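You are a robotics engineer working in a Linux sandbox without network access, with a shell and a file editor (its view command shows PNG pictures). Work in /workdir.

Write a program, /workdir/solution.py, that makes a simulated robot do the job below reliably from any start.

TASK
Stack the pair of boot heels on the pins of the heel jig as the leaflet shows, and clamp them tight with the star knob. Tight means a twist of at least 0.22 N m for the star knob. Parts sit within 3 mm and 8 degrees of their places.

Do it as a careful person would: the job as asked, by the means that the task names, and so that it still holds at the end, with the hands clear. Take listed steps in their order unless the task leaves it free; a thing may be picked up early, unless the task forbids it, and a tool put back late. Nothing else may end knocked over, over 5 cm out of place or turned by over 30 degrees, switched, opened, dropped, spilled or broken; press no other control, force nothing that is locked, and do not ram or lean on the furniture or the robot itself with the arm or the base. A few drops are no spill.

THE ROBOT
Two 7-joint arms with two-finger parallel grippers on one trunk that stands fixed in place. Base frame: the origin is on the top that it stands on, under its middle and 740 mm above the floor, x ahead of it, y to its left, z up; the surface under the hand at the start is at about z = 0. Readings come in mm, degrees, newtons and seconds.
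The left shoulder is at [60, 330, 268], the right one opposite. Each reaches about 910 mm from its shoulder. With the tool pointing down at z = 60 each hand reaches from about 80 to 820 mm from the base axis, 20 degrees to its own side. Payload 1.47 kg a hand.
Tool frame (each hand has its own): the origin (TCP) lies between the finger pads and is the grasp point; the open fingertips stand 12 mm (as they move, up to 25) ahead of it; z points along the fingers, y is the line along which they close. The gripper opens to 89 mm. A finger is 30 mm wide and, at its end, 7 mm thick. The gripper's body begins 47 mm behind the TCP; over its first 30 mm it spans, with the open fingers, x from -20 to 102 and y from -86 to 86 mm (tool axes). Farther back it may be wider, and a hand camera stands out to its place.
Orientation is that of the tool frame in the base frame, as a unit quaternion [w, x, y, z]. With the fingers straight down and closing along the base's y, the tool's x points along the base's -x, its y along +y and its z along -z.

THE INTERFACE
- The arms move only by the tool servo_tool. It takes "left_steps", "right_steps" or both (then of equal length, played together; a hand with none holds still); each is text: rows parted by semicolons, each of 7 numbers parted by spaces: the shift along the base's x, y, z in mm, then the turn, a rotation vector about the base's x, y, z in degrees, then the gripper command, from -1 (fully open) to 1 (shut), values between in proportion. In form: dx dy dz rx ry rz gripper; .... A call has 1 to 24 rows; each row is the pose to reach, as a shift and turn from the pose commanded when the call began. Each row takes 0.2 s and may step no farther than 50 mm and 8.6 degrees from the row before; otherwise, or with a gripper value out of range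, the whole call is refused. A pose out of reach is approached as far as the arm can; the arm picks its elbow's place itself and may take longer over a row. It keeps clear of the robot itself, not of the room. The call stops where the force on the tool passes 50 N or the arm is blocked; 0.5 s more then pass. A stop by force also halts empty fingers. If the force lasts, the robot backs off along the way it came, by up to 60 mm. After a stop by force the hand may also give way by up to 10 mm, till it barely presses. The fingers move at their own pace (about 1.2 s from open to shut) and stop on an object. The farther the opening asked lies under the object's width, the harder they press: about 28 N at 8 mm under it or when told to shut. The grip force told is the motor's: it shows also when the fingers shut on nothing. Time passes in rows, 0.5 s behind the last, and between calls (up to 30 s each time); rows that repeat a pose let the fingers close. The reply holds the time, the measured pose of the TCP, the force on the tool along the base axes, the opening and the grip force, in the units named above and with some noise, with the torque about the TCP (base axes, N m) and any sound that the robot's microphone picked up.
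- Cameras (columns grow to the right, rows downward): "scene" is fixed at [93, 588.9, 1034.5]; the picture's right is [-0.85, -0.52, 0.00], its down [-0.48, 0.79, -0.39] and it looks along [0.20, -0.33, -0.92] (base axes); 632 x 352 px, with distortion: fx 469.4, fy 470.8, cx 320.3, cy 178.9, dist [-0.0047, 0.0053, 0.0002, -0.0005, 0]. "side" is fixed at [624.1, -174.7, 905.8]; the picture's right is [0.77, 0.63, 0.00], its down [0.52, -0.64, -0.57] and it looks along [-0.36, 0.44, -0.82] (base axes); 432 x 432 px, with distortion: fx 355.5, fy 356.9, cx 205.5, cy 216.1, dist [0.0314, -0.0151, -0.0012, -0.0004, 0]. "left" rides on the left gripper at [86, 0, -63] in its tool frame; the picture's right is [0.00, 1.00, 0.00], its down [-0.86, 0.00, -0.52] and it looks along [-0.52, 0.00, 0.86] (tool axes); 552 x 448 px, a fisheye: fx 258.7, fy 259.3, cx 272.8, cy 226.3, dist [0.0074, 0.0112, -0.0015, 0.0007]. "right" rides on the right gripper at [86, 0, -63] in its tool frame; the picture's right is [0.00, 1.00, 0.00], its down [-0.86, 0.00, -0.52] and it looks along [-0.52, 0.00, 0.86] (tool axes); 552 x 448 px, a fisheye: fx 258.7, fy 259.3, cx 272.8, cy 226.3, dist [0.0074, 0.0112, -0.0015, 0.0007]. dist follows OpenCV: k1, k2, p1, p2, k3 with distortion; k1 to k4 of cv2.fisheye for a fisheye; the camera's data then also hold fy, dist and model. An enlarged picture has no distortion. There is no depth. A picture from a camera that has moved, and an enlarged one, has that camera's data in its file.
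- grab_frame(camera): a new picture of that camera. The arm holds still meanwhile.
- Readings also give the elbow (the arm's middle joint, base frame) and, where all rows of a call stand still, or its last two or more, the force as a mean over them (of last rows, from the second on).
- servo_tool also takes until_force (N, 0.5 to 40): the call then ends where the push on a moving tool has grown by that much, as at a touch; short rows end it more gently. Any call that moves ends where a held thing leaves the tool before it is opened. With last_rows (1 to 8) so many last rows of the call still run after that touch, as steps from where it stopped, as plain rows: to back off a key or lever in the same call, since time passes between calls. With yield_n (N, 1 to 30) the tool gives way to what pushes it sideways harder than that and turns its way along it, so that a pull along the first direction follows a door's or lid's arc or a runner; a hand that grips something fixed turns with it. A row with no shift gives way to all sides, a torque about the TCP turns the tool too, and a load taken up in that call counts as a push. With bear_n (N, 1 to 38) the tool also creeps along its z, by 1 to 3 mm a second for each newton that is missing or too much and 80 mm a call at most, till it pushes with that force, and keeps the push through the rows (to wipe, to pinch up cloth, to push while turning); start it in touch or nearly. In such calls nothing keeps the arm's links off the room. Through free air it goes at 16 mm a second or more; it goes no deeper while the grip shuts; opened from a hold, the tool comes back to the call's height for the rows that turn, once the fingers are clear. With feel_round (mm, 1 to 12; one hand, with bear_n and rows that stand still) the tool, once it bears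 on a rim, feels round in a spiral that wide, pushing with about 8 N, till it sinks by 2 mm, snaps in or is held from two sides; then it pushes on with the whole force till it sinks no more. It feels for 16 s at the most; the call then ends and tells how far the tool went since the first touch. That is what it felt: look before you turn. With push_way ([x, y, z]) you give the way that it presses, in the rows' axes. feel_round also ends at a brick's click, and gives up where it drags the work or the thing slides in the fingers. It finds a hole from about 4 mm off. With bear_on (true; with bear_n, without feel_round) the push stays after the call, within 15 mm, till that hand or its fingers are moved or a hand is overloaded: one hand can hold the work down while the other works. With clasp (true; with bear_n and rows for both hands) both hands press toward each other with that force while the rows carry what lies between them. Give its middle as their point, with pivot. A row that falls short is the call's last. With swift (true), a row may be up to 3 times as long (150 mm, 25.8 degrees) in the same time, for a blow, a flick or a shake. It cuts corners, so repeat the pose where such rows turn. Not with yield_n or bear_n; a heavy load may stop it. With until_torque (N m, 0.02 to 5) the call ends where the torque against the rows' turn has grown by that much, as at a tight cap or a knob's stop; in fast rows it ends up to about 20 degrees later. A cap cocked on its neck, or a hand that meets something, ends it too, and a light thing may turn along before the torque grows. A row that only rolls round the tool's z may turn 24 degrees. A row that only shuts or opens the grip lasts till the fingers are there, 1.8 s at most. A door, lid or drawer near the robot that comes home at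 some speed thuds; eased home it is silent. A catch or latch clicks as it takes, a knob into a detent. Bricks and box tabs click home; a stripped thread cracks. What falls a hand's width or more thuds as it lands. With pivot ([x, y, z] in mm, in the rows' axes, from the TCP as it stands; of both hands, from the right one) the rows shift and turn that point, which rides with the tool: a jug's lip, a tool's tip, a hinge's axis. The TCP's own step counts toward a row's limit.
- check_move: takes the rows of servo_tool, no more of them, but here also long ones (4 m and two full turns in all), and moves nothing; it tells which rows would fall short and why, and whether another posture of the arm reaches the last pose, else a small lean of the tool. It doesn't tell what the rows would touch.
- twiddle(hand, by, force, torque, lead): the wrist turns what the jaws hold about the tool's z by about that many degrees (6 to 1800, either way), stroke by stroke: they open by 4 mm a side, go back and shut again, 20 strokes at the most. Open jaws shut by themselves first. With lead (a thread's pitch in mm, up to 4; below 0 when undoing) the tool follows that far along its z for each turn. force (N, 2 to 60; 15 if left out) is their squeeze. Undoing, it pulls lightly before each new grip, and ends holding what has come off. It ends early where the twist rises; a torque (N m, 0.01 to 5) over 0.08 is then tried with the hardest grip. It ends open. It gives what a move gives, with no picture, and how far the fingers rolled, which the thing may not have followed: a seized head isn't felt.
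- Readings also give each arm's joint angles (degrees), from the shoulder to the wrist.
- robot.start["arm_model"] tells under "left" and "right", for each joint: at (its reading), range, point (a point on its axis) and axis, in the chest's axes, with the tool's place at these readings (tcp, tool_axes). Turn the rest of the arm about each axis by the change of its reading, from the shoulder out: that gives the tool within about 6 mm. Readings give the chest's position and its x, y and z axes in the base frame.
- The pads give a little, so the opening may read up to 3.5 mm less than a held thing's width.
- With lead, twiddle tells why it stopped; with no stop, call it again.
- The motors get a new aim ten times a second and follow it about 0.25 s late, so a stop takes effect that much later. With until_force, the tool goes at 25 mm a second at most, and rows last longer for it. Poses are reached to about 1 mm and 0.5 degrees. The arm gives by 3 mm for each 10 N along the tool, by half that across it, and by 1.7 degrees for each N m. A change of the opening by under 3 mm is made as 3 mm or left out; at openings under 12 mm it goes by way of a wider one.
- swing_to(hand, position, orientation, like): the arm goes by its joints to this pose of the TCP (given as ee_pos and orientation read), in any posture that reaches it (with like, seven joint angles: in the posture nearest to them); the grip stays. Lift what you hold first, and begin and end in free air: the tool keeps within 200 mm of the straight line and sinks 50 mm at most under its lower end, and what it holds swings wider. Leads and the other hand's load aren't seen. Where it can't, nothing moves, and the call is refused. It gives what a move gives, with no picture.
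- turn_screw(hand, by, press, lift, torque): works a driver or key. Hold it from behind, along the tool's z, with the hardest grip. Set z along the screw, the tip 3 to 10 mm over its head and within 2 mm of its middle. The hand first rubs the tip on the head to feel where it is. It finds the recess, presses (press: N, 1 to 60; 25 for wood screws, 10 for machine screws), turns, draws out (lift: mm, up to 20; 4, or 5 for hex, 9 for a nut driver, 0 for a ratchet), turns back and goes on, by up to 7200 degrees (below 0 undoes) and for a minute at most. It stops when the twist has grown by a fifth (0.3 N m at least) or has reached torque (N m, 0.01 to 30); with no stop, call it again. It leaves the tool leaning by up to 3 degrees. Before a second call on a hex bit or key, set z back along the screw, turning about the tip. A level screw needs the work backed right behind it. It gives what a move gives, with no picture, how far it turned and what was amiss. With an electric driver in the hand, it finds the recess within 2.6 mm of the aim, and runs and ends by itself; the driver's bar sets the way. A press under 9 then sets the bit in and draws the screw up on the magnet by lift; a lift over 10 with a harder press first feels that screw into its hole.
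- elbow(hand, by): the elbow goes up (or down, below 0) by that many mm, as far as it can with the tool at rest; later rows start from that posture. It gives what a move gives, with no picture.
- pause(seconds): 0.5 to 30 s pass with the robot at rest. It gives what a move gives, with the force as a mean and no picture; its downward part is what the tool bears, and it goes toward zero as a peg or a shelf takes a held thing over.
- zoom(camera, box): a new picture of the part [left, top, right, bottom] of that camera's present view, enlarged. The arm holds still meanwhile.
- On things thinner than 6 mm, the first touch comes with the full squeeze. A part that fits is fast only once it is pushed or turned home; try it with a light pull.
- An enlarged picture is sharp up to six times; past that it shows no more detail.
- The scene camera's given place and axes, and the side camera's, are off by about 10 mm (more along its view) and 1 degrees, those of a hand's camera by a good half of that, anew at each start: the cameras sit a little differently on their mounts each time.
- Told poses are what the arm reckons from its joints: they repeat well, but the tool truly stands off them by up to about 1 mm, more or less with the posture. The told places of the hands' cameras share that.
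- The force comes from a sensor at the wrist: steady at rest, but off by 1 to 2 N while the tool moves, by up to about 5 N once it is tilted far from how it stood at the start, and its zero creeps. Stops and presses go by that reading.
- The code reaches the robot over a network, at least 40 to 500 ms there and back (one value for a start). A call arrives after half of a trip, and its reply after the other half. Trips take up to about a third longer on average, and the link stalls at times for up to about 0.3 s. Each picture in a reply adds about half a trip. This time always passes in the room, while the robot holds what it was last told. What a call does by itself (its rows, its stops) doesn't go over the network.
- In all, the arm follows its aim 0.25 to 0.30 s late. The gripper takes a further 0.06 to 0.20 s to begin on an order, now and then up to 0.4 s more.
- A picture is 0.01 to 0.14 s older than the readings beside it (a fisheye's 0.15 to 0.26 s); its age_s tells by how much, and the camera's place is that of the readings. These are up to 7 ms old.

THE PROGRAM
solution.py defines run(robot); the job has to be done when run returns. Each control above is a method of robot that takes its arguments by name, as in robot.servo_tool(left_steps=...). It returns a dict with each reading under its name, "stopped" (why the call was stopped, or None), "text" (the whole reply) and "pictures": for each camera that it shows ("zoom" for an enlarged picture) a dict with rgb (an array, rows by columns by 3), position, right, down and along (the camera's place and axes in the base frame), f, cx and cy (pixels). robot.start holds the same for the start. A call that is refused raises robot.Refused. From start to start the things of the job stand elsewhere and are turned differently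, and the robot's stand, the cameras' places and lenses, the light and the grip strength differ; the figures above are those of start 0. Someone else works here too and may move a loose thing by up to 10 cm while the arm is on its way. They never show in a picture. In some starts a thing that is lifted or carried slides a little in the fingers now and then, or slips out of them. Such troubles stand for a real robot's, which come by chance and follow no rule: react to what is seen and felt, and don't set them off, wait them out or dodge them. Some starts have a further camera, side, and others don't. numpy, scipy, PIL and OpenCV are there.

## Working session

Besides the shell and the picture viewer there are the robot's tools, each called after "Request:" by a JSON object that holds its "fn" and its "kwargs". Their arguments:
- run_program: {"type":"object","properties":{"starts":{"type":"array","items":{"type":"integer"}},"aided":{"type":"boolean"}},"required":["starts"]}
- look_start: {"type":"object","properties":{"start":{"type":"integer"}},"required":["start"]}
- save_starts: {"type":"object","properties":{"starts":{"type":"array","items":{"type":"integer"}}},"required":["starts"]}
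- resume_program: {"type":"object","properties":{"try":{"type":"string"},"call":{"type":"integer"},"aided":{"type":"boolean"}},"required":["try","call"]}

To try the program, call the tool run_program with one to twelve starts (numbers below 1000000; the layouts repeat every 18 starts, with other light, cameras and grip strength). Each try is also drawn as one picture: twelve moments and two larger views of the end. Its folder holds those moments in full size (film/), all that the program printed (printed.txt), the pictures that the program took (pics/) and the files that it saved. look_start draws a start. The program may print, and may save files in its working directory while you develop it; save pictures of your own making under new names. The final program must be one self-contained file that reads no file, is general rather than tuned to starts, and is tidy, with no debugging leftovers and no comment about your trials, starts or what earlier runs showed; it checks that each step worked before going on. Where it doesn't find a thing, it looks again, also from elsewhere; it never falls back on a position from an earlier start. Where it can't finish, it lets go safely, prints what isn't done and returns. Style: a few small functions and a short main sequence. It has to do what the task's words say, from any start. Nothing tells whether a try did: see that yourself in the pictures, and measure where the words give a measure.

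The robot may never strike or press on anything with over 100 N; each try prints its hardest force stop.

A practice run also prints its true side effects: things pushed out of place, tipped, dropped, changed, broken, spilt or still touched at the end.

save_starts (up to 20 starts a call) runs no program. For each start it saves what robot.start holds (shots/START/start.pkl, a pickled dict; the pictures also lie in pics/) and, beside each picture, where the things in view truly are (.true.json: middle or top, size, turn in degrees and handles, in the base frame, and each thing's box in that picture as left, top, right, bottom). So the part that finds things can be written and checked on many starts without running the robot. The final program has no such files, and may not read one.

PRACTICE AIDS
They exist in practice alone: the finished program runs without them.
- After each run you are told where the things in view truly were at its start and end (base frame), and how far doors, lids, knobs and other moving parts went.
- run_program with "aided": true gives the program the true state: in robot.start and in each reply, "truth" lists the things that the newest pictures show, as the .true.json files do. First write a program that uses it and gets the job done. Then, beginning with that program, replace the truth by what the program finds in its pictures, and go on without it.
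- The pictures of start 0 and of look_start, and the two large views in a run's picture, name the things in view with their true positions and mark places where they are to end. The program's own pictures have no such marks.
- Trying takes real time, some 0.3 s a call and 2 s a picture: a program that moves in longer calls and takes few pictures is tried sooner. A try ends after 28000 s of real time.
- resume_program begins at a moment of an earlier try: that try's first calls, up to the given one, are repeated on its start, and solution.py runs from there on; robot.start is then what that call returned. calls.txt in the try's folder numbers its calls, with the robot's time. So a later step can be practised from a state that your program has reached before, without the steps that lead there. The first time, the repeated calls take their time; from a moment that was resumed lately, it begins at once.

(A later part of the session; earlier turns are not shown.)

```bash
cd /workdir && cat src/p1.py src/p2.py
```

```text
"""Stack two boot heels on the heel jig and clamp them with the star knob.

Lengths are in mm, angles in degrees. A pose is a 4 x 4 matrix in the base frame.
A part's own frame lies in the middle of its underside.
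"""
from collections import namedtuple
from contextlib import suppress
from dataclasses import dataclass
from itertools import combinations, product

import cv2
import numpy as np
from scipy import fft
from scipy.ndimage import gaussian_filter1d, maximum_filter
from scipy.optimize import least_squares
from scipy.spatial.transform import Rotation


class Trouble(Exception):
    """A step went wrong."""


class Missing(Trouble):
    """A thing shows nowhere, so that trying again is of no use."""


# ---------------------------------------------------------------- poses

def turn(rotation_vector):
    return Rotation.from_rotvec(rotation_vector, degrees=True).as_matrix()


def turn_between(a, b):
    """The rotation vector, in base axes, that takes pose a's axes to pose b's."""
    return Rotation.from_matrix(b[:3, :3] @ a[:3, :3].T).as_rotvec(degrees=True)


def frame(position, axes):
    pose = np.eye(4)
    pose[:3, :3], pose[:3, 3] = axes, position
    return pose


def at(x=0.0, y=0.0, z=0.0, yaw=0.0, pitch=0.0):
    return frame([x, y, z], turn([0, 0, yaw]) @ turn([0, pitch, 0]))


def pointing_down(x, y, z, heading, tilt=0.0):
    """A pose of the tool. The hand's camera stands out towards the heading, and a tilt leans it that way."""
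    return at(x, y, z, heading, tilt) @ np.diag([1.0, -1, -1, 1])


def nudged(pose, step):
    """The pose after a shift and a turn (six numbers) along its own axes."""
    return pose @ frame(step[:3], turn(step[3:6]))


def at_height(pose, z):
    return at(z=z - pose[2, 3]) @ pose


def levelled(pose, z):
    return at(pose[0, 3], pose[1, 3], z, yaw_of(pose))


def carry(pose, points):
    return np.asarray(points, float) @ pose[:3, :3].T + pose[:3, 3]


def yaw_of(pose):
    return np.degrees(np.arctan2(pose[1, 0], pose[0, 0]))


def lean_of(pose):
    return np.degrees(np.arccos(min(1.0, abs(pose[2, 2]))))


def has_fallen(pose):
    return pose[2, 2] < 0.75


def apart(a, b):
    """The level distance between two poses."""
    return np.linalg.norm(a[:2, 3] - b[:2, 3])


def wrap(angle, period=360.0):
    return (angle + period / 2) % period - period / 2


# ---------------------------------------------------------------- shapes

def contour(corners, spacing=1.5):
    """Evenly spaced points round a polygon, with their outward normals (rows: x, y, nx, ny)."""
    corners = np.vstack([corners, corners[:1]])
    sides = np.diff(corners, axis=0)
    lengths = np.linalg.norm(sides, axis=1)
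    run = np.r_[0, np.cumsum(lengths)]
    along = np.arange(spacing / 2, run[-1], spacing)
    k = np.searchsorted(run, along) - 1
    way = sides[k] / lengths[k, None]
    return np.c_[corners[k] + way * (along - run[k])[:, None], way[:, 1], -way[:, 0]]


def arc(x, y, radius, start=0, end=357, count=120):
    angle = np.radians(np.linspace(start, end, count))
    return np.c_[x + radius * np.cos(angle), y + radius * np.sin(angle)]


def heel_rim(half):
    """A heel's outline: round at the back, its straight breast towards +x."""
    breast = [[29, 1 - half], [31, 3 - half], [31, half - 3], [29, half - 1]]
    return contour(np.vstack([arc(-3, 0, half, 90, 270), breast]))


def bores(*circles):
    return np.vstack([np.zeros((0, 4))] + [contour(arc(*c), 1.0) for c in circles])


Grip = namedtuple("Grip", "width x heading", defaults=(0, 0))    # x: where along the part the fingers take it


@dataclass(frozen=True, eq=False)
class Part:
    name: str
    rim: np.ndarray       # the outline of its top face
    holes: np.ndarray
    height: float
    wall: float           # how far its side reaches down from the top face
    rest: float           # the height of its underside where it is laid out
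    symmetry: float       # it looks the same after this turn
    colour: tuple         # ranges of log(red / green), log(green / blue) and log(light) against the table
    grips: tuple = ()     # the first is the usual one; the others serve where it has no room
    grip_z: float = 0.0   # how far down the fingers reach
    give: float = 0.0     # the share of its width by which a grip may narrow it
    grain: float = 2.0    # how finely the table is searched for it


def lift(name, half, height, colour, give=0.0):
    """A layer of the heel. It is taken close to its breast, where the fingers pass the jig's stud."""
    return Part(name, heel_rim(half), bores((-14, 0, 2.9), (14, 0, 2.9)), height, height, 21, 360, colour,
                (Grip(2 * half - 1, 22.5), Grip(half + 33, 14 - half / 2, 90)), grip_z=-4, give=give)


ANY, GREY = (-9, 9), (-0.13, 0.13)
DARK = (GREY, GREY, (-9, -0.55))
LIFTS = (lift("rubber top piece", 26.5, 7, DARK, give=0.05),
         lift("dark leather lift", 27.0, 6, ((0.26, 0.6), (0.05, 0.5), (-9, -0.1))),
         lift("pale leather lift", 27.5, 6, ((0.06, 0.26), (0.18, 0.55), (-0.6, 9))),
         lift("fibre seat lift", 28.0, 6, ((0.6, 1.6), (-0.1, 0.5), ANY)))
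PLATE = Part("press plate", contour(np.array([[78, -26], [78, 26], [-78, 26], [-78, -26]]), 2.5),
             bores((0, 0, 4.8), *[(x, y, 3.6) for x in (-43, 43) for y in (-14, 14)]),
             8, 8, 14, 180, ((-1, -0.12), (-1, -0.12), ANY), tuple(Grip(52, x) for x in (0, -60, 60)), grip_z=-6)
SPACER = Part("brass spacer", contour(arc(0, 0, 12), 1.0), bores((0, 0, 4.5)),
              10, 10, 0, 30, ((-0.1, 0.45), (0.2, 2), ANY), (Grip(24),), grip_z=1)
KNOB = Part("star knob", contour(arc(0, 0, 20.3 + 2.7 * np.cos(np.radians(np.arange(120) * 18))), 1.0),
            bores(), 27, 12.7, 0, 60, (GREY, GREY, ANY), (Grip(40.5),), grip_z=7)
HUB = Part("star knob's hub", contour(arc(0, 0, 10), 1.0), bores((0, 0, 4)), 14.3, 14.3, 0, 30, KNOB.colour)

Fall = namedtuple("Fall", "look leans")    # a fallen part's rough look from any side, and the leans at which it rests
FALLS = {KNOB: Fall(Part("dark lump", contour(arc(0, 0, 19)), bores(), 15, 0, 0, 15, DARK, grain=4), (54, 90, 180)),
         SPACER: Fall(Part("brass lump", contour(arc(0, 0, 10)), bores(), 12, 0, 0, 15, SPACER.colour), (90,))}

HEEL_Y = {"right": -43.0, "left": 43.0}
JIG_TOP, PIN_TOP, SPACER_TOP, STUD_TOP = 12.0, 43.0, 55.0, 67.5
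LEAD_IN, PITCH = 6.0, 1.25    # the knob slips this far onto the stud before its thread begins
TIGHT = 0.42                  # N m: the twist aimed at; well over the 0.22 asked for, as its reading is noisy
PRINT = Part("printed heel outline", heel_rim(29.45), bores(), 0, 0, JIG_TOP, 360, (GREY, GREY, ANY))
JIG = Part("heel jig", np.vstack([PRINT.rim + [0, y, 0, 0] for y in HEEL_Y.values()]), bores(),
           0, 0, JIG_TOP, 360, (GREY, GREY, (-0.6, 9)))


# ---------------------------------------------------------------- seeing

Sighting = namedtuple("Sighting", "score pose view")


def best_first(sightings):
    return sorted(sightings, key=lambda sighting: -sighting.score)


class View:
    """A picture and the camera that took it. mount corrects the camera's told place."""

    def __init__(self, picture, mount=np.zeros(6), tool=None, opening=None):
        self.lens, self.mount, self.tool, self.opening = picture, mount, tool, opening
        self.told = frame(picture["position"], np.c_[picture["right"], picture["down"], picture["along"]])
        self.image = np.log(picture["rgb"].astype(np.float32) + 6)

    @property
    def eye(self):
        return nudged(self.told, self.mount)[:3, 3]

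    def pixels(self, points, mount=None):
        camera, lens = nudged(self.told, self.mount if mount is None else mount), self.lens
        local = (points - camera[:3, 3]) @ camera[:3, :3]
        ray = local[..., :2] / np.maximum(local[..., 2:], 1e-3)
        r = np.linalg.norm(ray, axis=-1, keepdims=True) + 1e-9
        if lens.get("model") == "fisheye":
            angle = np.arctan(r)
            ray = ray * angle * np.polyval([*lens["dist"][::-1], 1], angle ** 2) / r
        elif "dist" in lens:
            ray = ray * np.polyval([*lens["dist"][1::-1], 1], np.minimum(r, 1.2) ** 2)
        return ray * [lens["f"], lens.get("fy", lens["f"])] + [lens["cx"] - 0.5, lens["cy"] - 0.5]

    def shows(self, points):
        """Which points lie in the picture and clear of the fingers."""
        pixel = self.pixels(points)
        inside = ((pixel > 3) & (pixel < np.array(self.image.shape[1::-1]) - 4)).all(-1)
        if self.lens.get("model") == "fisheye":
            inside &= np.linalg.norm(pixel - [self.lens["cx"], self.lens["cy"]], axis=-1) < 1.05 * self.lens["f"]
        if self.tool is not None:
            covered = np.zeros(self.image.shape[:2], np.uint8)
            for box in finger_boxes(self.opening, margin=1.0):
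                corners = self.pixels(carry(self.tool, box)).clip(-9999, 9999)
                cv2.fillConvexPoly(covered, cv2.convexHull(corners.round().astype(np.int32)), 1)
            inside &= sample(covered, pixel) == 0
        return inside


def fingertip(opening):
    """How far the fingertips stand ahead of the TCP; they swing on links."""
    return np.sqrt(54 ** 2 - (opening / 2 - 9.5) ** 2) - 28.8


def finger_boxes(opening, margin):
    """The corners of each finger's pad and knuckle in the tool frame."""
    tip, face = fingertip(opening), opening / 2
    spans = [((face - margin, face + 9 + margin), (tip - 45, tip + margin)),
             ((face + 3, face + 15 + margin), (tip - 45, tip - 7)),
             ((face - 3, face + 45), (tip - 75, tip - 40))]
    return [[[x, sign * y, z] for x in (-15 - margin, 15 + margin) for y in ys for z in zs]
            for sign in (-1, 1) for ys, zs in spans]


def sample(image, pixels):
    grid = pixels.reshape(-1, pixels.shape[-2], 2).astype(np.float32)
    values = cv2.remap(image, grid, None, cv2.INTER_LINEAR, borderMode=cv2.BORDER_REPLICATE)
    return values.reshape(pixels.shape[:-1] + image.shape[2:])


def edge_field(image, blur):
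    """The edges' directions as doubled angles, of length near one where an edge is clear."""
    smooth = cv2.GaussianBlur(image, (0, 0), 0.8)
    gx, gy = (cv2.Sobel(smooth, cv2.CV_32F, *order, scale=1 / 8) for order in ((1, 0), (0, 1)))
    field = np.dstack([(gx * gx - gy * gy).mean(2), (2 * gx * gy).mean(2), (gx * gx + gy * gy).mean(2)])
    field = field[..., :2] / (field[..., 2:] + 0.025 ** 2)
    return cv2.GaussianBlur(field, (0, 0), blur)


def doubled(normals):
    x, y = normals[..., 0], normals[..., 1]
    return np.stack([x * x - y * y, 2 * x * y], -1)


def colour_of(logs):
    return np.concatenate([-np.diff(logs, axis=-1), logs.mean(-1, keepdims=True)], -1)


def table_colour(view):
    """The commonest colour among the picture's lighter pixels."""
    colours = colour_of(view.image[::4, ::4].reshape(-1, 3))
    colours = colours[colours[:, 2] > np.percentile(colours[:, 2], 35)]
    grey = np.median(colours, 0)
    for width in (0.12, 0.08, 0.05):
        grey = np.median(colours[np.linalg.norm(colours[:, :2] - grey[:2], axis=1) < width], 0)
    return grey


def ring(part, pose, margin, z):
    """Points that run round the part, at a margin outside its rim and at height z on it."""
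    return carry(pose, np.c_[part.rim[:, :2] + margin * part.rim[:, 2:], np.full(len(part.rim), z)])


def stands_out(view, part, pose):
    """Whether the part's top differs from what lies round it, as the inside of a printed outline does not."""
    inside, outside = (sample(view.image, view.pixels(ring(part, pose, side, part.height))) for side in (-2.5, 2.5))
    return np.percentile(np.linalg.norm(inside - outside, axis=1), 35) > 0.2


def has_colour(view, part, pose, grey):
    """Whether most of the part's top face has its colour."""
    inside = np.hstack([ring(part, pose, margin, part.height) for margin in (-3, -5.5)]).reshape(-1, 3)
    colours = colour_of(sample(view.image, view.pixels(inside)))
    sectors = np.array([np.median(sector, 0) for sector in np.array_split(colours - grey, 6)])
    low, high = np.array(part.colour).T
    return ((low < sectors) & (sectors < high)).all(1).sum() >= 4


def spot(view, part, area):
    """Where the part's shape and colour show, lying flat in area (x0, y0, x1, y1)."""
    z, cell = part.rest, part.grain
    xs, ys = np.arange(area[0], area[2], cell), np.arange(area[1], area[3], cell)
    ground = np.dstack([*np.meshgrid(xs, ys), np.full((len(ys), len(xs)), z + part.height)])
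    field = edge_field(sample(view.image, view.pixels(ground)), 0.7) * view.shows(ground)[..., None]
    radius = np.linalg.norm(part.rim[:, :2], axis=1).max() / cell
    size = [fft.next_fast_len(n + int(radius) + 2) for n in field.shape[:2]]
    spectrum = fft.fft2((field @ [1, 1j]).astype(np.complex64), size)
    yaws, scores = np.arange(0, part.symmetry, min(15, 90 / radius)), []
    edges = np.vstack([part.rim, part.holes, part.holes]) if part is SPACER else part.rim
    for yaw in yaws:
        axes = turn([0, 0, yaw])[:2, :2]
        cells = (edges[:, :2] @ axes.T / cell).round().astype(int)
        kernel = np.zeros(size, np.complex64)
        np.add.at(kernel, (cells[:, 1], cells[:, 0]), doubled(edges[:, 2:] @ axes.T) @ [1, 1j] / len(cells))
        scores.append(fft.ifft2(spectrum * fft.fft2(kernel).conj()).real[:len(ys), :len(xs)].copy())
    best, which, grey = np.max(scores, 0), np.argmax(scores, 0), table_colour(view)
    peaks = np.argwhere((best == maximum_filter(best, int(min(radius, 30 / cell)))) & (best > 0.35))
    found = [Sighting(best[r, c], at(xs[c], ys[r], z, yaws[which[r, c]]), view) for r, c in peaks]
    return best_first(s for s in found if has_colour(view, part, s.pose, grey))


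def visible_edges(view, pieces, pose):
    """Points and directions, in the pose's frame, along the edges of pieces (part, offset) that show."""
    points, ways, printed = [], [], []
    for part, offset in pieces:
        eye = carry(np.linalg.inv(pose @ offset), view.eye)
        near, far = sorted((part.height, part.height - part.wall), key=lambda z: abs(eye[2] - z))
        facing = ((eye[:2] - part.rim[:, :2]) * part.rim[:, 2:]).sum(1) * part.wall > 1.5 * abs(eye[2] - near)
        for curve, z in ((part.rim, near), (part.holes, near), (part.rim[facing], far)):
            points.append(carry(offset, np.c_[curve[:, :2], np.full(len(curve), z)]))
            ways.append(np.c_[-curve[:, 3], curve[:, 2], np.zeros(len(curve))] @ offset[:3, :3].T)
            printed += [part.wall == 0] * len(curve)
    points, ways = np.vstack(points), np.vstack(ways)
    keep = view.shows(carry(pose, points))
    if keep.sum() < 20:
        raise Trouble(f"the {pieces[0][0].name} is out of view")
    return points[keep], ways[keep], np.array(printed)[keep]


def project_edges(view, pose, points, ways):
    """The edge points' pixels, their normals in the picture, and the pixels to a millimetre."""
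    pixel = view.pixels(carry(pose, points))
    way = view.pixels(carry(pose, points + 0.1 * ways)) - pixel
    normal = way[:, ::-1] * [1, -1] / (np.linalg.norm(way, axis=1, keepdims=True) + 1e-9)
    return pixel, normal, 10 * np.percentile(np.linalg.norm(way, axis=1), 80)


def match_edges(view, pieces, pose, reach):
    """For each edge point, the pixel of the clearest edge (or printed line) within reach of it."""
    points, ways, printed = visible_edges(view, pieces, pose)
    pixel, normal, scale = project_edges(view, pose, points, ways)
    span = reach * scale + 1
    steps = np.arange(-span - 5, span + 5, 0.5)
    across = pixel[:, None] + steps[:, None] * normal[:, None]
    along = (normal[:, ::-1] * [1, -1])[:, None]
    profile = np.mean([sample(view.image, across + k * along) for k in (-2, -1, 0, 1, 2)], 0)
    width = max(1.6, 0.6 * scale)
    strength = np.where(printed[:, None], gaussian_filter1d(profile.mean(2), width, order=2) * width,
                        np.linalg.norm(gaussian_filter1d(profile, 2.4, axis=1, order=1), axis=2))
    peak = np.where(abs(steps) <= span, strength * np.exp(-0.5 * (steps / span) ** 2), -1).argmax(1)
    before, top, after = (strength[np.arange(len(peak)), peak + k] for k in (-1, 0, 1))
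    offset = steps[peak] + 0.25 * (after - before) / np.maximum(2 * top - before - after, 1e-6)
    clear = (top >= before) & (top >= after) & (top > 0.004)
    return points, pixel + (offset * clear)[:, None] * normal, normal * (clear / scale)[:, None]


def misfit(view, pose, match, mount=None):
    points, pixel, normal = match
    return ((view.pixels(carry(pose, points), mount) - pixel) * normal).sum(1)


def fit(view, pieces, pose, doubt):
    """Draw the pieces onto the picture's edges; the score is the share of the edges that were met.

    doubt: how far each of the pose's six numbers may be off, then by what share length and width may."""
    def posed(step):
        return nudged(pose, step * doubt) @ np.diag([*(1 + step * doubt)[6:], 1, 1])

    step, doubt = np.zeros(8), np.r_[doubt, 0, 0][:8]
    for reach in (2.5, 1.5, 1.0, 0.6):
        match = match_edges(view, pieces, posed(step), reach)
        step = least_squares(lambda s: np.r_[misfit(view, posed(s), match), 0.15 * s], step,
                             loss=robust(len(match[0]), reach / 4), max_nfev=12).x
    match = match_edges(view, pieces, posed(step), 1.5)
    met = (abs(misfit(view, posed(step), match)) < 0.4) & match[2].any(1)
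    eye = carry(np.linalg.inv(posed(step)), view.eye) - [0, 0, pieces[0][0].height]
    edge_on = abs(eye[2]) < 0.2 * np.linalg.norm(eye)    # any straight line would suit such a pose
    return Sighting(0.0 if edge_on else met.mean(), nudged(pose, step * doubt), view)


def grid(x, y, z, z_step=6.0):
    """Shifts of up to x, y and z either way."""
    spans = (np.arange(-(far // step), far // step + 1) * step for far, step in ((x, 1.5), (y, 1.5), (z, z_step)))
    return np.reshape(np.meshgrid(*spans), (3, -1)).T


def locate(view, pieces, poses, shifts, doubt):
    """Try each of the poses with each of the shifts, and fit the pieces at the few that suit the edges best."""
    shrink = min(1.0, 1.5 / project_edges(view, poses[0], *visible_edges(view, pieces, poses[0])[:2])[2])
    field = edge_field(cv2.resize(view.image, None, fx=shrink, fy=shrink, interpolation=cv2.INTER_AREA), 1.0)
    ranked = []
    for pose in poses:
        points, ways, _ = (column[::2] for column in visible_edges(view, pieces, pose))
        normals = doubled(project_edges(view, pose, points, ways)[1])
        pixels = view.pixels(carry(pose, points) + shifts[:, None])
        scores = (sample(field, (pixels + 0.5) * shrink - 0.5) * normals).mean((1, 2))
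        ranked.append(Sighting(scores.max(), at(*shifts[scores.argmax()]) @ pose, view))
    return best_first(fit(view, pieces, s.pose, doubt) for s in best_first(ranked)[:2 + len(poses) // 20])[0]


def robust(count, width):
    """A loss that forgives outliers among the first count residuals and is square for the rest."""
    def loss(z):
        soft = np.where(np.arange(len(z)) < count, 1 / width ** 2, 1e-9)
        u = 1 + z * soft
        return np.array([np.log1p(z * soft) / soft, 1 / u, -soft / u ** 2])
    return loss


def alone(part):
    return [(part, np.eye(4))]
```

```bash
cd /workdir && cat src/p3.py src/p4.py
```

```text
# ---------------------------------------------------------------- moving

FULL_OPENING = 88.9
CRUISE = 118.0    # the TCP's height on the way: what it holds then clears the stud
WRIST, CAMERA = [0, 0, -247], [[108, -25, -64], [108, 25, -64]]    # in the tool's frame; the camera's outer corners


def gap(a, b):
    """How far two poses of the tool differ; a degree counts as 2 mm."""
    return max(np.linalg.norm(a[:3, 3] - b[:3, 3]), 2 * np.linalg.norm(turn_between(a, b)))


class Hand:
    """An arm with its gripper and its camera."""

    def __init__(self, robot, side):
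        self.robot, self.side = robot, side
        self.shoulder = np.add(robot.start["arm_model"][side]["point"][0], robot.start["chest position"])
        self.mount = np.zeros(6)    # the camera's error, found by calibrate
        self.jig = None             # the jig's pose as this arm reckons it
        self.fence = np.inf         # beyond this x stands the leaflet: there the hand only goes to and fro
        self.grip = -1.0
        self.source = None          # the tool's pose where it took what it holds
        self.read(robot.start)
        self.first_view = View(robot.start["pictures"][side], self.mount, self.pose, self.opening)

    def read(self, reply):
        w, x, y, z = reply[f"{self.side}_orientation"]
        self.pose = frame(reply[f"{self.side}_ee_pos"], Rotation.from_quat([x, y, z, w]).as_matrix())
        self.opening = reply[f"{self.side}_grip_width"]
        self.moment = np.array(reply[f"{self.side}_moment"])
        return reply

    def look(self, points=None):
        """The camera's whole picture, or an enlarged one round the points."""
        if points is None:
            picture = self.robot.grab_frame(camera=self.side)["pictures"][self.side]
        else:
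            self.read(self.robot.pause(seconds=0.5))
            pixels = self.first_view.pixels(carry(self.first_view.tool @ np.linalg.inv(self.pose), points))
            size = np.array(self.first_view.image.shape[1::-1])
            half = np.clip(np.ptp(pixels, axis=0).max() / 2, 46, size.min() / 2 - 1)
            middle = np.clip((pixels.min(0) + pixels.max(0)) / 2, half, size - half)
            box = [int(v) for v in (*(middle - half), *(middle + half))]
            picture = self.robot.zoom(camera=self.side, box=box)["pictures"]["zoom"]
        return View(picture, self.mount, self.pose, self.opening)

    def bearing(self, pose):
        x, y = pose[:2, 3] - self.shoulder[:2]
        return np.degrees(np.arctan2(y, x))

    def radius(self, pose):
        return np.linalg.norm(pose[:2, 3] - self.shoulder[:2])

    def roll(self, pose):
        """How far the wrist's last joint stands from the middle of its range at this pose."""
        return wrap(yaw_of(pose) - self.bearing(pose))

    def kept_within(self, pose, nearest, farthest=np.inf):
        radius = self.radius(pose)
        return at(*(pose[:2, 3] - self.shoulder[:2]) * (np.clip(radius, nearest, farthest) / radius - 1)) @ pose

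    def reaches(self, pose):
        """Whether the arm, neither folded up nor stretched, takes this pose."""
        line = carry(pose, WRIST) - self.shoulder
        along = line @ pose[:3, 2]
        return 150 < np.hypot(along, np.sqrt(line @ line - along ** 2) - 76) < 630 and abs(self.roll(pose)) < 160

    def route(self, start, goal, step=40.0):
        """Poses on the straight way, but round the shoulder, and turning the way that the wrist can."""
        spin = self.roll(goal) - self.roll(start) + self.bearing(goal) - self.bearing(start)
        lean, shift = turn_between(at(yaw=spin) @ start, goal), goal[:3, 3] - start[:3, 3]
        count = int(max(np.linalg.norm(shift) / step, (abs(spin) + np.linalg.norm(lean)) / 7.5)) + 1
        nearest = min(230, self.radius(start), self.radius(goal))
        return [self.kept_within(frame(start[:3, 3] + t * shift, turn(t * lean) @ turn([0, 0, t * spin])
                                       @ start[:3, :3]), nearest) for t in np.arange(1, count + 1) / count]

    def rows(self, poses):
        steps = [(*(pose[:3, 3] - self.pose[:3, 3]), *turn_between(self.pose, pose), self.grip) for pose in poses]
        return {f"{self.side}_steps": ";".join(" ".join(f"{v:.3f}" for v in step) for step in steps)}

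    def play(self, poses, **options):
        """Go through the poses; tells why the arm stopped, if it did."""
        return self.read(self.robot.servo_tool(**self.rows(poses), **options))["stopped"]

    def go(self, goal, within=2.0):
        """Move through free air."""
        for _ in range(4):
            if gap(self.pose, goal) < within:
                return
            poses = self.route(self.pose, goal, step=32)[:22]
            stopped = self.play(poses + poses[-1:])
            if stopped:
                raise Trouble(f"the {self.side} arm stopped: {stopped}")
        if gap(self.pose, goal) > 12:
            raise Trouble(f"the {self.side} arm fell short")

    def feel(self, goal, force):
        """Move slowly till the goal or a touch; tells how much of the way is left."""
        self.play(self.route(self.pose, goal, step=4)[:24], until_force=force)
        return np.linalg.norm(self.pose[:3, 3] - goal[:3, 3])

    def set_opening(self, opening):
        self.grip = float(np.clip(1 - 2 * opening / FULL_OPENING, -1, 1))
        self.play([self.pose] * 2)

    def waypoints(self, goal):
        """Up, back behind the fence, across, and forward to above the goal."""
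        up, over = (at_height(pose, max(pose[2, 3], CRUISE)) for pose in (self.pose, goal))
        return [up, *(at(x=min(0, self.fence - pose[0, 3])) @ pose for pose in (up, over)), over]

    def swing(self, goal, posture):
        """Go by the joints to near this posture; straight moves let the elbow drift out to the walls."""
        x, y, z, w = Rotation.from_matrix(goal[:3, :3]).as_quat().tolist()
        with suppress(self.robot.Refused):
            reply = self.robot.swing_to(hand=self.side, position=goal[:3, 3].tolist(), orientation=[w, x, y, z],
                                        like=[float(angle) for angle in posture])
            if self.read(reply)["stopped"]:
                raise Trouble(f"the {self.side} arm stopped: {reply['stopped']}")

    def travel(self, goal, posture=None):
        """Go to above the goal; in straight lines if the hand holds something."""
        up, back, across, over = self.waypoints(goal)
        self.go(up)
        self.go(back)
        if self.grip < 1 and gap(self.pose, across) > 30:
            mirror = 1 if self.side == "right" else -1
            elbow_up = [mirror * self.bearing(across) - 12, 0, 12, 130, 0, 60, -mirror * self.roll(across)]
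            self.swing(across, posture or elbow_up)
        self.go(across)
        self.go(over)

    def can_get_to(self, goal):
        stops = [self.pose, *self.waypoints(goal), goal]
        poses = [pose for a, b in zip(stops, stops[1:]) if gap(a, b) > 2 for pose in self.route(a, b)[::-4][::-1]]
        return "short" not in self.robot.check_move(**self.rows(poses[-24:] or [goal]))["text"]

    def view_from(self, pose, points=None):
        """Take a picture from as near to the pose as the arm gets with ease."""
        self.travel(self.kept_within(pose, 250, 76 + np.sqrt(610 ** 2 - (pose[2, 3] - 21) ** 2)))
        return self.look(points)

    def park(self):
        """Get out of the other arm's way, with the elbow turned in."""
        self.travel(pointing_down(self.shoulder[0] + 300, self.shoulder[1], 520, 0), [-30, -24, 18, 88, 8, 112, 18])


# ---------------------------------------------------------------- finding things

SURVEY = {"right": ((-330, -90), (-330, 90), (-100, 90), (130, 90), (160, -60)),
          "left": ((330, 90), (400, 10), (330, -50))}    # the hand's y and heading for each picture
BENCH_LEFT = 360.0    # so far to the left of the jig the hand keeps clear of the wall


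class Bench:
    """The hands, and what is known of the work."""

    def __init__(self, robot):
        self.hands = [Hand(robot, "right"), Hand(robot, "left")]
        self.at_work = self.hands[1]
        self.views = {}     # each hand's survey, while it is up to date
        self.surveys = 0
        self.jig = None
        self.placed = []    # (part, its pose in the jig's frame)
        self.rejected = []  # for the part in hand: where it seemed to lie but did not,
        self.failed = []    # the tool's poses at which it could not be taken,
        self.mishaps = []   # and those at which something went wrong

    def uppermost(self):
        """What shows on the jig: the plate, or else each heel's top layer or printed outline."""
        tops = {}
        for part, seat in [(PRINT, at(0, y, JIG_TOP)) for y in HEEL_Y.values()] + self.placed:
            if part is PLATE:
                return [(part, seat)]
            tops[round(seat[1, 3])] = (part, seat)
        return list(tops.values())


def take(bench, hand):
    """Make this hand the one at work."""
    if hand is not bench.at_work:
        bench.at_work.park()
        bench.at_work = hand
    if hand.jig is None and bench.jig is not None:
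        calibrate(hand, bench.uppermost(), bench.jig)


def survey(bench):
    """Take pictures over the table: with the right hand, then with the left, then anew from other places."""
    if len(bench.views) == 2:
        bench.views.clear()
    hand = bench.hands[len(bench.views)]
    bench.surveys += hand.side == "right"
    x = (380, 330, 280)[bench.surveys % 3]
    poses = [pointing_down(x, y, 290, heading) for y, heading in SURVEY[hand.side]
             if hand.side == "right" or y < bench.jig[1, 3] + BENCH_LEFT]
    if poses:
        take(bench, hand)
    bench.views[hand.side] = [hand.view_from(pose) for pose in poses]


def sightings(views, part):
    return best_first(s for view in views
                      for s in spot(view, part, (40, view.eye[1] - 400, 620, view.eye[1] + 400))[:6])


def crossing(a, b, part):
    """The part's pose where the lines of sight of two sightings cross, and by how much they miss."""
    eyes = np.array([a.view.eye, b.view.eye])
    rays = np.array([carry(s.pose, [0, 0, part.height]) for s in (a, b)]) - eyes
    ends = eyes + rays * np.linalg.lstsq(np.c_[rays[0], -rays[1]], eyes[1] - eyes[0], rcond=None)[0][:, None]
    x, y, z = ends.mean(0)
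    return at(x, y, z - part.height, yaw_of(a.pose)), np.linalg.norm(ends[0] - ends[1])


def candidates(views, part):
    """The places at which two views agree that the part lies, the surest first."""
    agreed = []
    for a, b in combinations(sightings(views, part), 2):
        if (apart(a.pose, b.pose) < 50 and np.linalg.norm(a.view.eye - b.view.eye) > 70
                and abs(wrap(yaw_of(a.pose) - yaw_of(b.pose), part.symmetry)) < 16):
            pose, miss = crossing(a, b, part)
            if miss < 6 and -14 < pose[2, 3] < 48:
                laid_out = -13 < pose[2, 3] - part.rest < 9
                agreed.append(Sighting((a.score + b.score) / 2 + 0.15 * laid_out, a.pose if laid_out else pose, a.view))
    agreed = best_first(agreed)
    return [s for k, s in enumerate(agreed) if all(apart(s.pose, t.pose) > 20 for t in agreed[:k])]


def extent(pieces, pose, margin):
    """Points round the pieces, to frame a picture."""
    return np.vstack([ring(part, pose @ offset, margin, z) for part, offset in pieces for z in (0, part.height)])


def reconcile(matches, jig):
    """The camera's error and the jig's pose that best suit all the matches (view, its matched edges)."""
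    def misfits(v):
        edges = [misfit(view, jig @ at(v[6], v[7], yaw=v[8]), match, v[:6]) for view, match in matches]
        return np.concatenate([*edges, v[:6] * [0.05, 0.05, 0.05, 0.4, 0.4, 0.4]])

    found = least_squares(misfits, np.zeros(9)).x
    found = least_squares(misfits, found, loss=robust(sum(len(match[0]) for _, match in matches), 0.15))
    if np.median(abs(found.fun)) > 0.3:
        raise Trouble("the views of the heel jig do not agree")
    return found.x[:6], jig @ at(*found.x[6:8], yaw=found.x[8])


def calibrate(hand, pieces, jig):
    """Find the camera's error and the jig's pose together, from views of the jig all round."""
    hand.mount[:] = 0
    matches = []
    for x, y, z, heading in ((0, 0, 280, 0), (0, -30, 150, 80), (0, 55, 125, 0), (0, -55, 125, 0), (0, 30, 150, -60)):
        view = hand.view_from(jig @ pointing_down(x, y, z, heading), extent(pieces, jig, 25))
        seen = locate(view, pieces, [jig @ at(yaw=yaw) for yaw in (0, -3, 3)], grid(24, 24, 8, 8), (5, 5, 5, 1, 1, 2))
        if seen.score < 0.5:
            raise Trouble("the heel jig does not show clearly")
        matches.append((view, match_edges(view, pieces, seen.pose, 0.6)))
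        hand.mount[:], jig = reconcile(matches, jig)
    hand.jig = jig


def find_jig(bench):
    hand = bench.hands[0]
    for _ in range(3):
        bench.views.clear()
        with suppress(Trouble):
            survey(bench)
        for sighting in sightings(bench.views.get("right", []), JIG)[:3]:
            with suppress(Trouble):
                calibrate(hand, bench.uppermost(), levelled(sighting.pose, 0))
                bench.jig = hand.jig
                for each in bench.hands:
                    each.fence = bench.jig[0, 3] + 100
                return
    raise Missing("the heel jig was not found")


def fallen_poses(bench, part, place):
    """Sightings of the part on its side or its back at this place, from close views on four sides."""
    hand = bench.hands[int(bench.hands[0].radius(place) > 560)]
    take(bench, hand)
    x, y = np.minimum(place[:2, 3], bench.jig[:2, 3] + [140, BENCH_LEFT - 100])
    found = []
    for roll in (-150, -90, 90, 150):
        viewpoint = at(x, y, yaw=hand.bearing(place) + roll) @ pointing_down(30, 0, 130, 0, 15)
        view = hand.view_from(viewpoint, extent(alone(KNOB), place, 14))
        for lean in FALLS[part].leans:
            pieces = alone(part) + alone(HUB) * (part is KNOB and lean >= 90)
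            poses = [place @ at(z=13, yaw=way, pitch=lean) @ at(z=-0.55 * part.height, yaw=30)
                     for way in range(0, 360, 12)]
            with suppress(Trouble):
                found.append(locate(view, pieces, poses, grid(12, 12, 12), (4, 4, 4, 6, 6, 6)))
    return best_first(s for s in found if s.score > 0.78 and has_fallen(s.pose))


def lumps(bench, part, views):
    """Places near a mishap at which the part may have landed otherwise than flat."""
    seen = candidates(views, FALLS[part].look) if part in FALLS and bench.mishaps else []
    return [s.pose for s in seen if any(apart(s.pose, pose) < 200 for pose in bench.mishaps)][:3]


def find(bench, part, seat):
    """The part's likeliest place. A heel's layers come from the board on that heel's side."""
    taken = [bench.jig @ pose for other, pose in bench.placed if other is part]
    for attempt in range(7):
        if attempt or not bench.views:
            survey(bench)
        views, sure = sum(bench.views.values(), []), attempt < 2
        for seen in candidates(views, part):
            own_side = (seen.pose[1, 3] - bench.jig[1, 3]) * seat[1, 3] >= 0 or seen.pose[2, 3] != part.rest
            if (seen.score > (0.72 if sure else 0.5) and (own_side or not sure)
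                    and all(apart(seen.pose, pose) > 15 for pose in taken + bench.rejected)):
                return seen
        for place in lumps(bench, part, views):
            for seen in fallen_poses(bench, part, place):
                return seen
    raise Missing(f"the {part.name} was not found")


def examine(hand, part, pose, reach):
    """The part's exact pose from an enlarged picture, if it lies within reach of this one, flat or tipped."""
    view, shifts = hand.look(extent(alone(part), pose, reach + 4)), grid(reach, reach, reach)
    seen = locate(view, alone(part), [pose @ at(yaw=yaw) for yaw in (0, -4, 4)], shifts, (3, 3, 4, 3, 3, 3))
    if seen.score < 0.8:
        poses = [levelled(pose, pose[2, 3]) @ at(yaw=way, pitch=lean) @ at(yaw=yaw - way)
                 for lean in (7, 15, 23, 31) for way in range(0, 360, 30) for yaw in (-7, 0, 7)]
        tipped = locate(view, alone(part), poses, shifts, (4, 4, 5, 6, 6, 6))
        tipped = fit(view, alone(part), tipped.pose, (4, 4, 5, 6, 6, 6))
        seen = tipped if tipped.score > max(seen.score + 0.1, 0.65) else seen
    if seen.score < 0.55:
        raise Trouble(f"the {part.name} is not where it was seen")
    return seen.pose if lean_of(seen.pose) > 4 else levelled(seen.pose, seen.pose[2, 3])
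```

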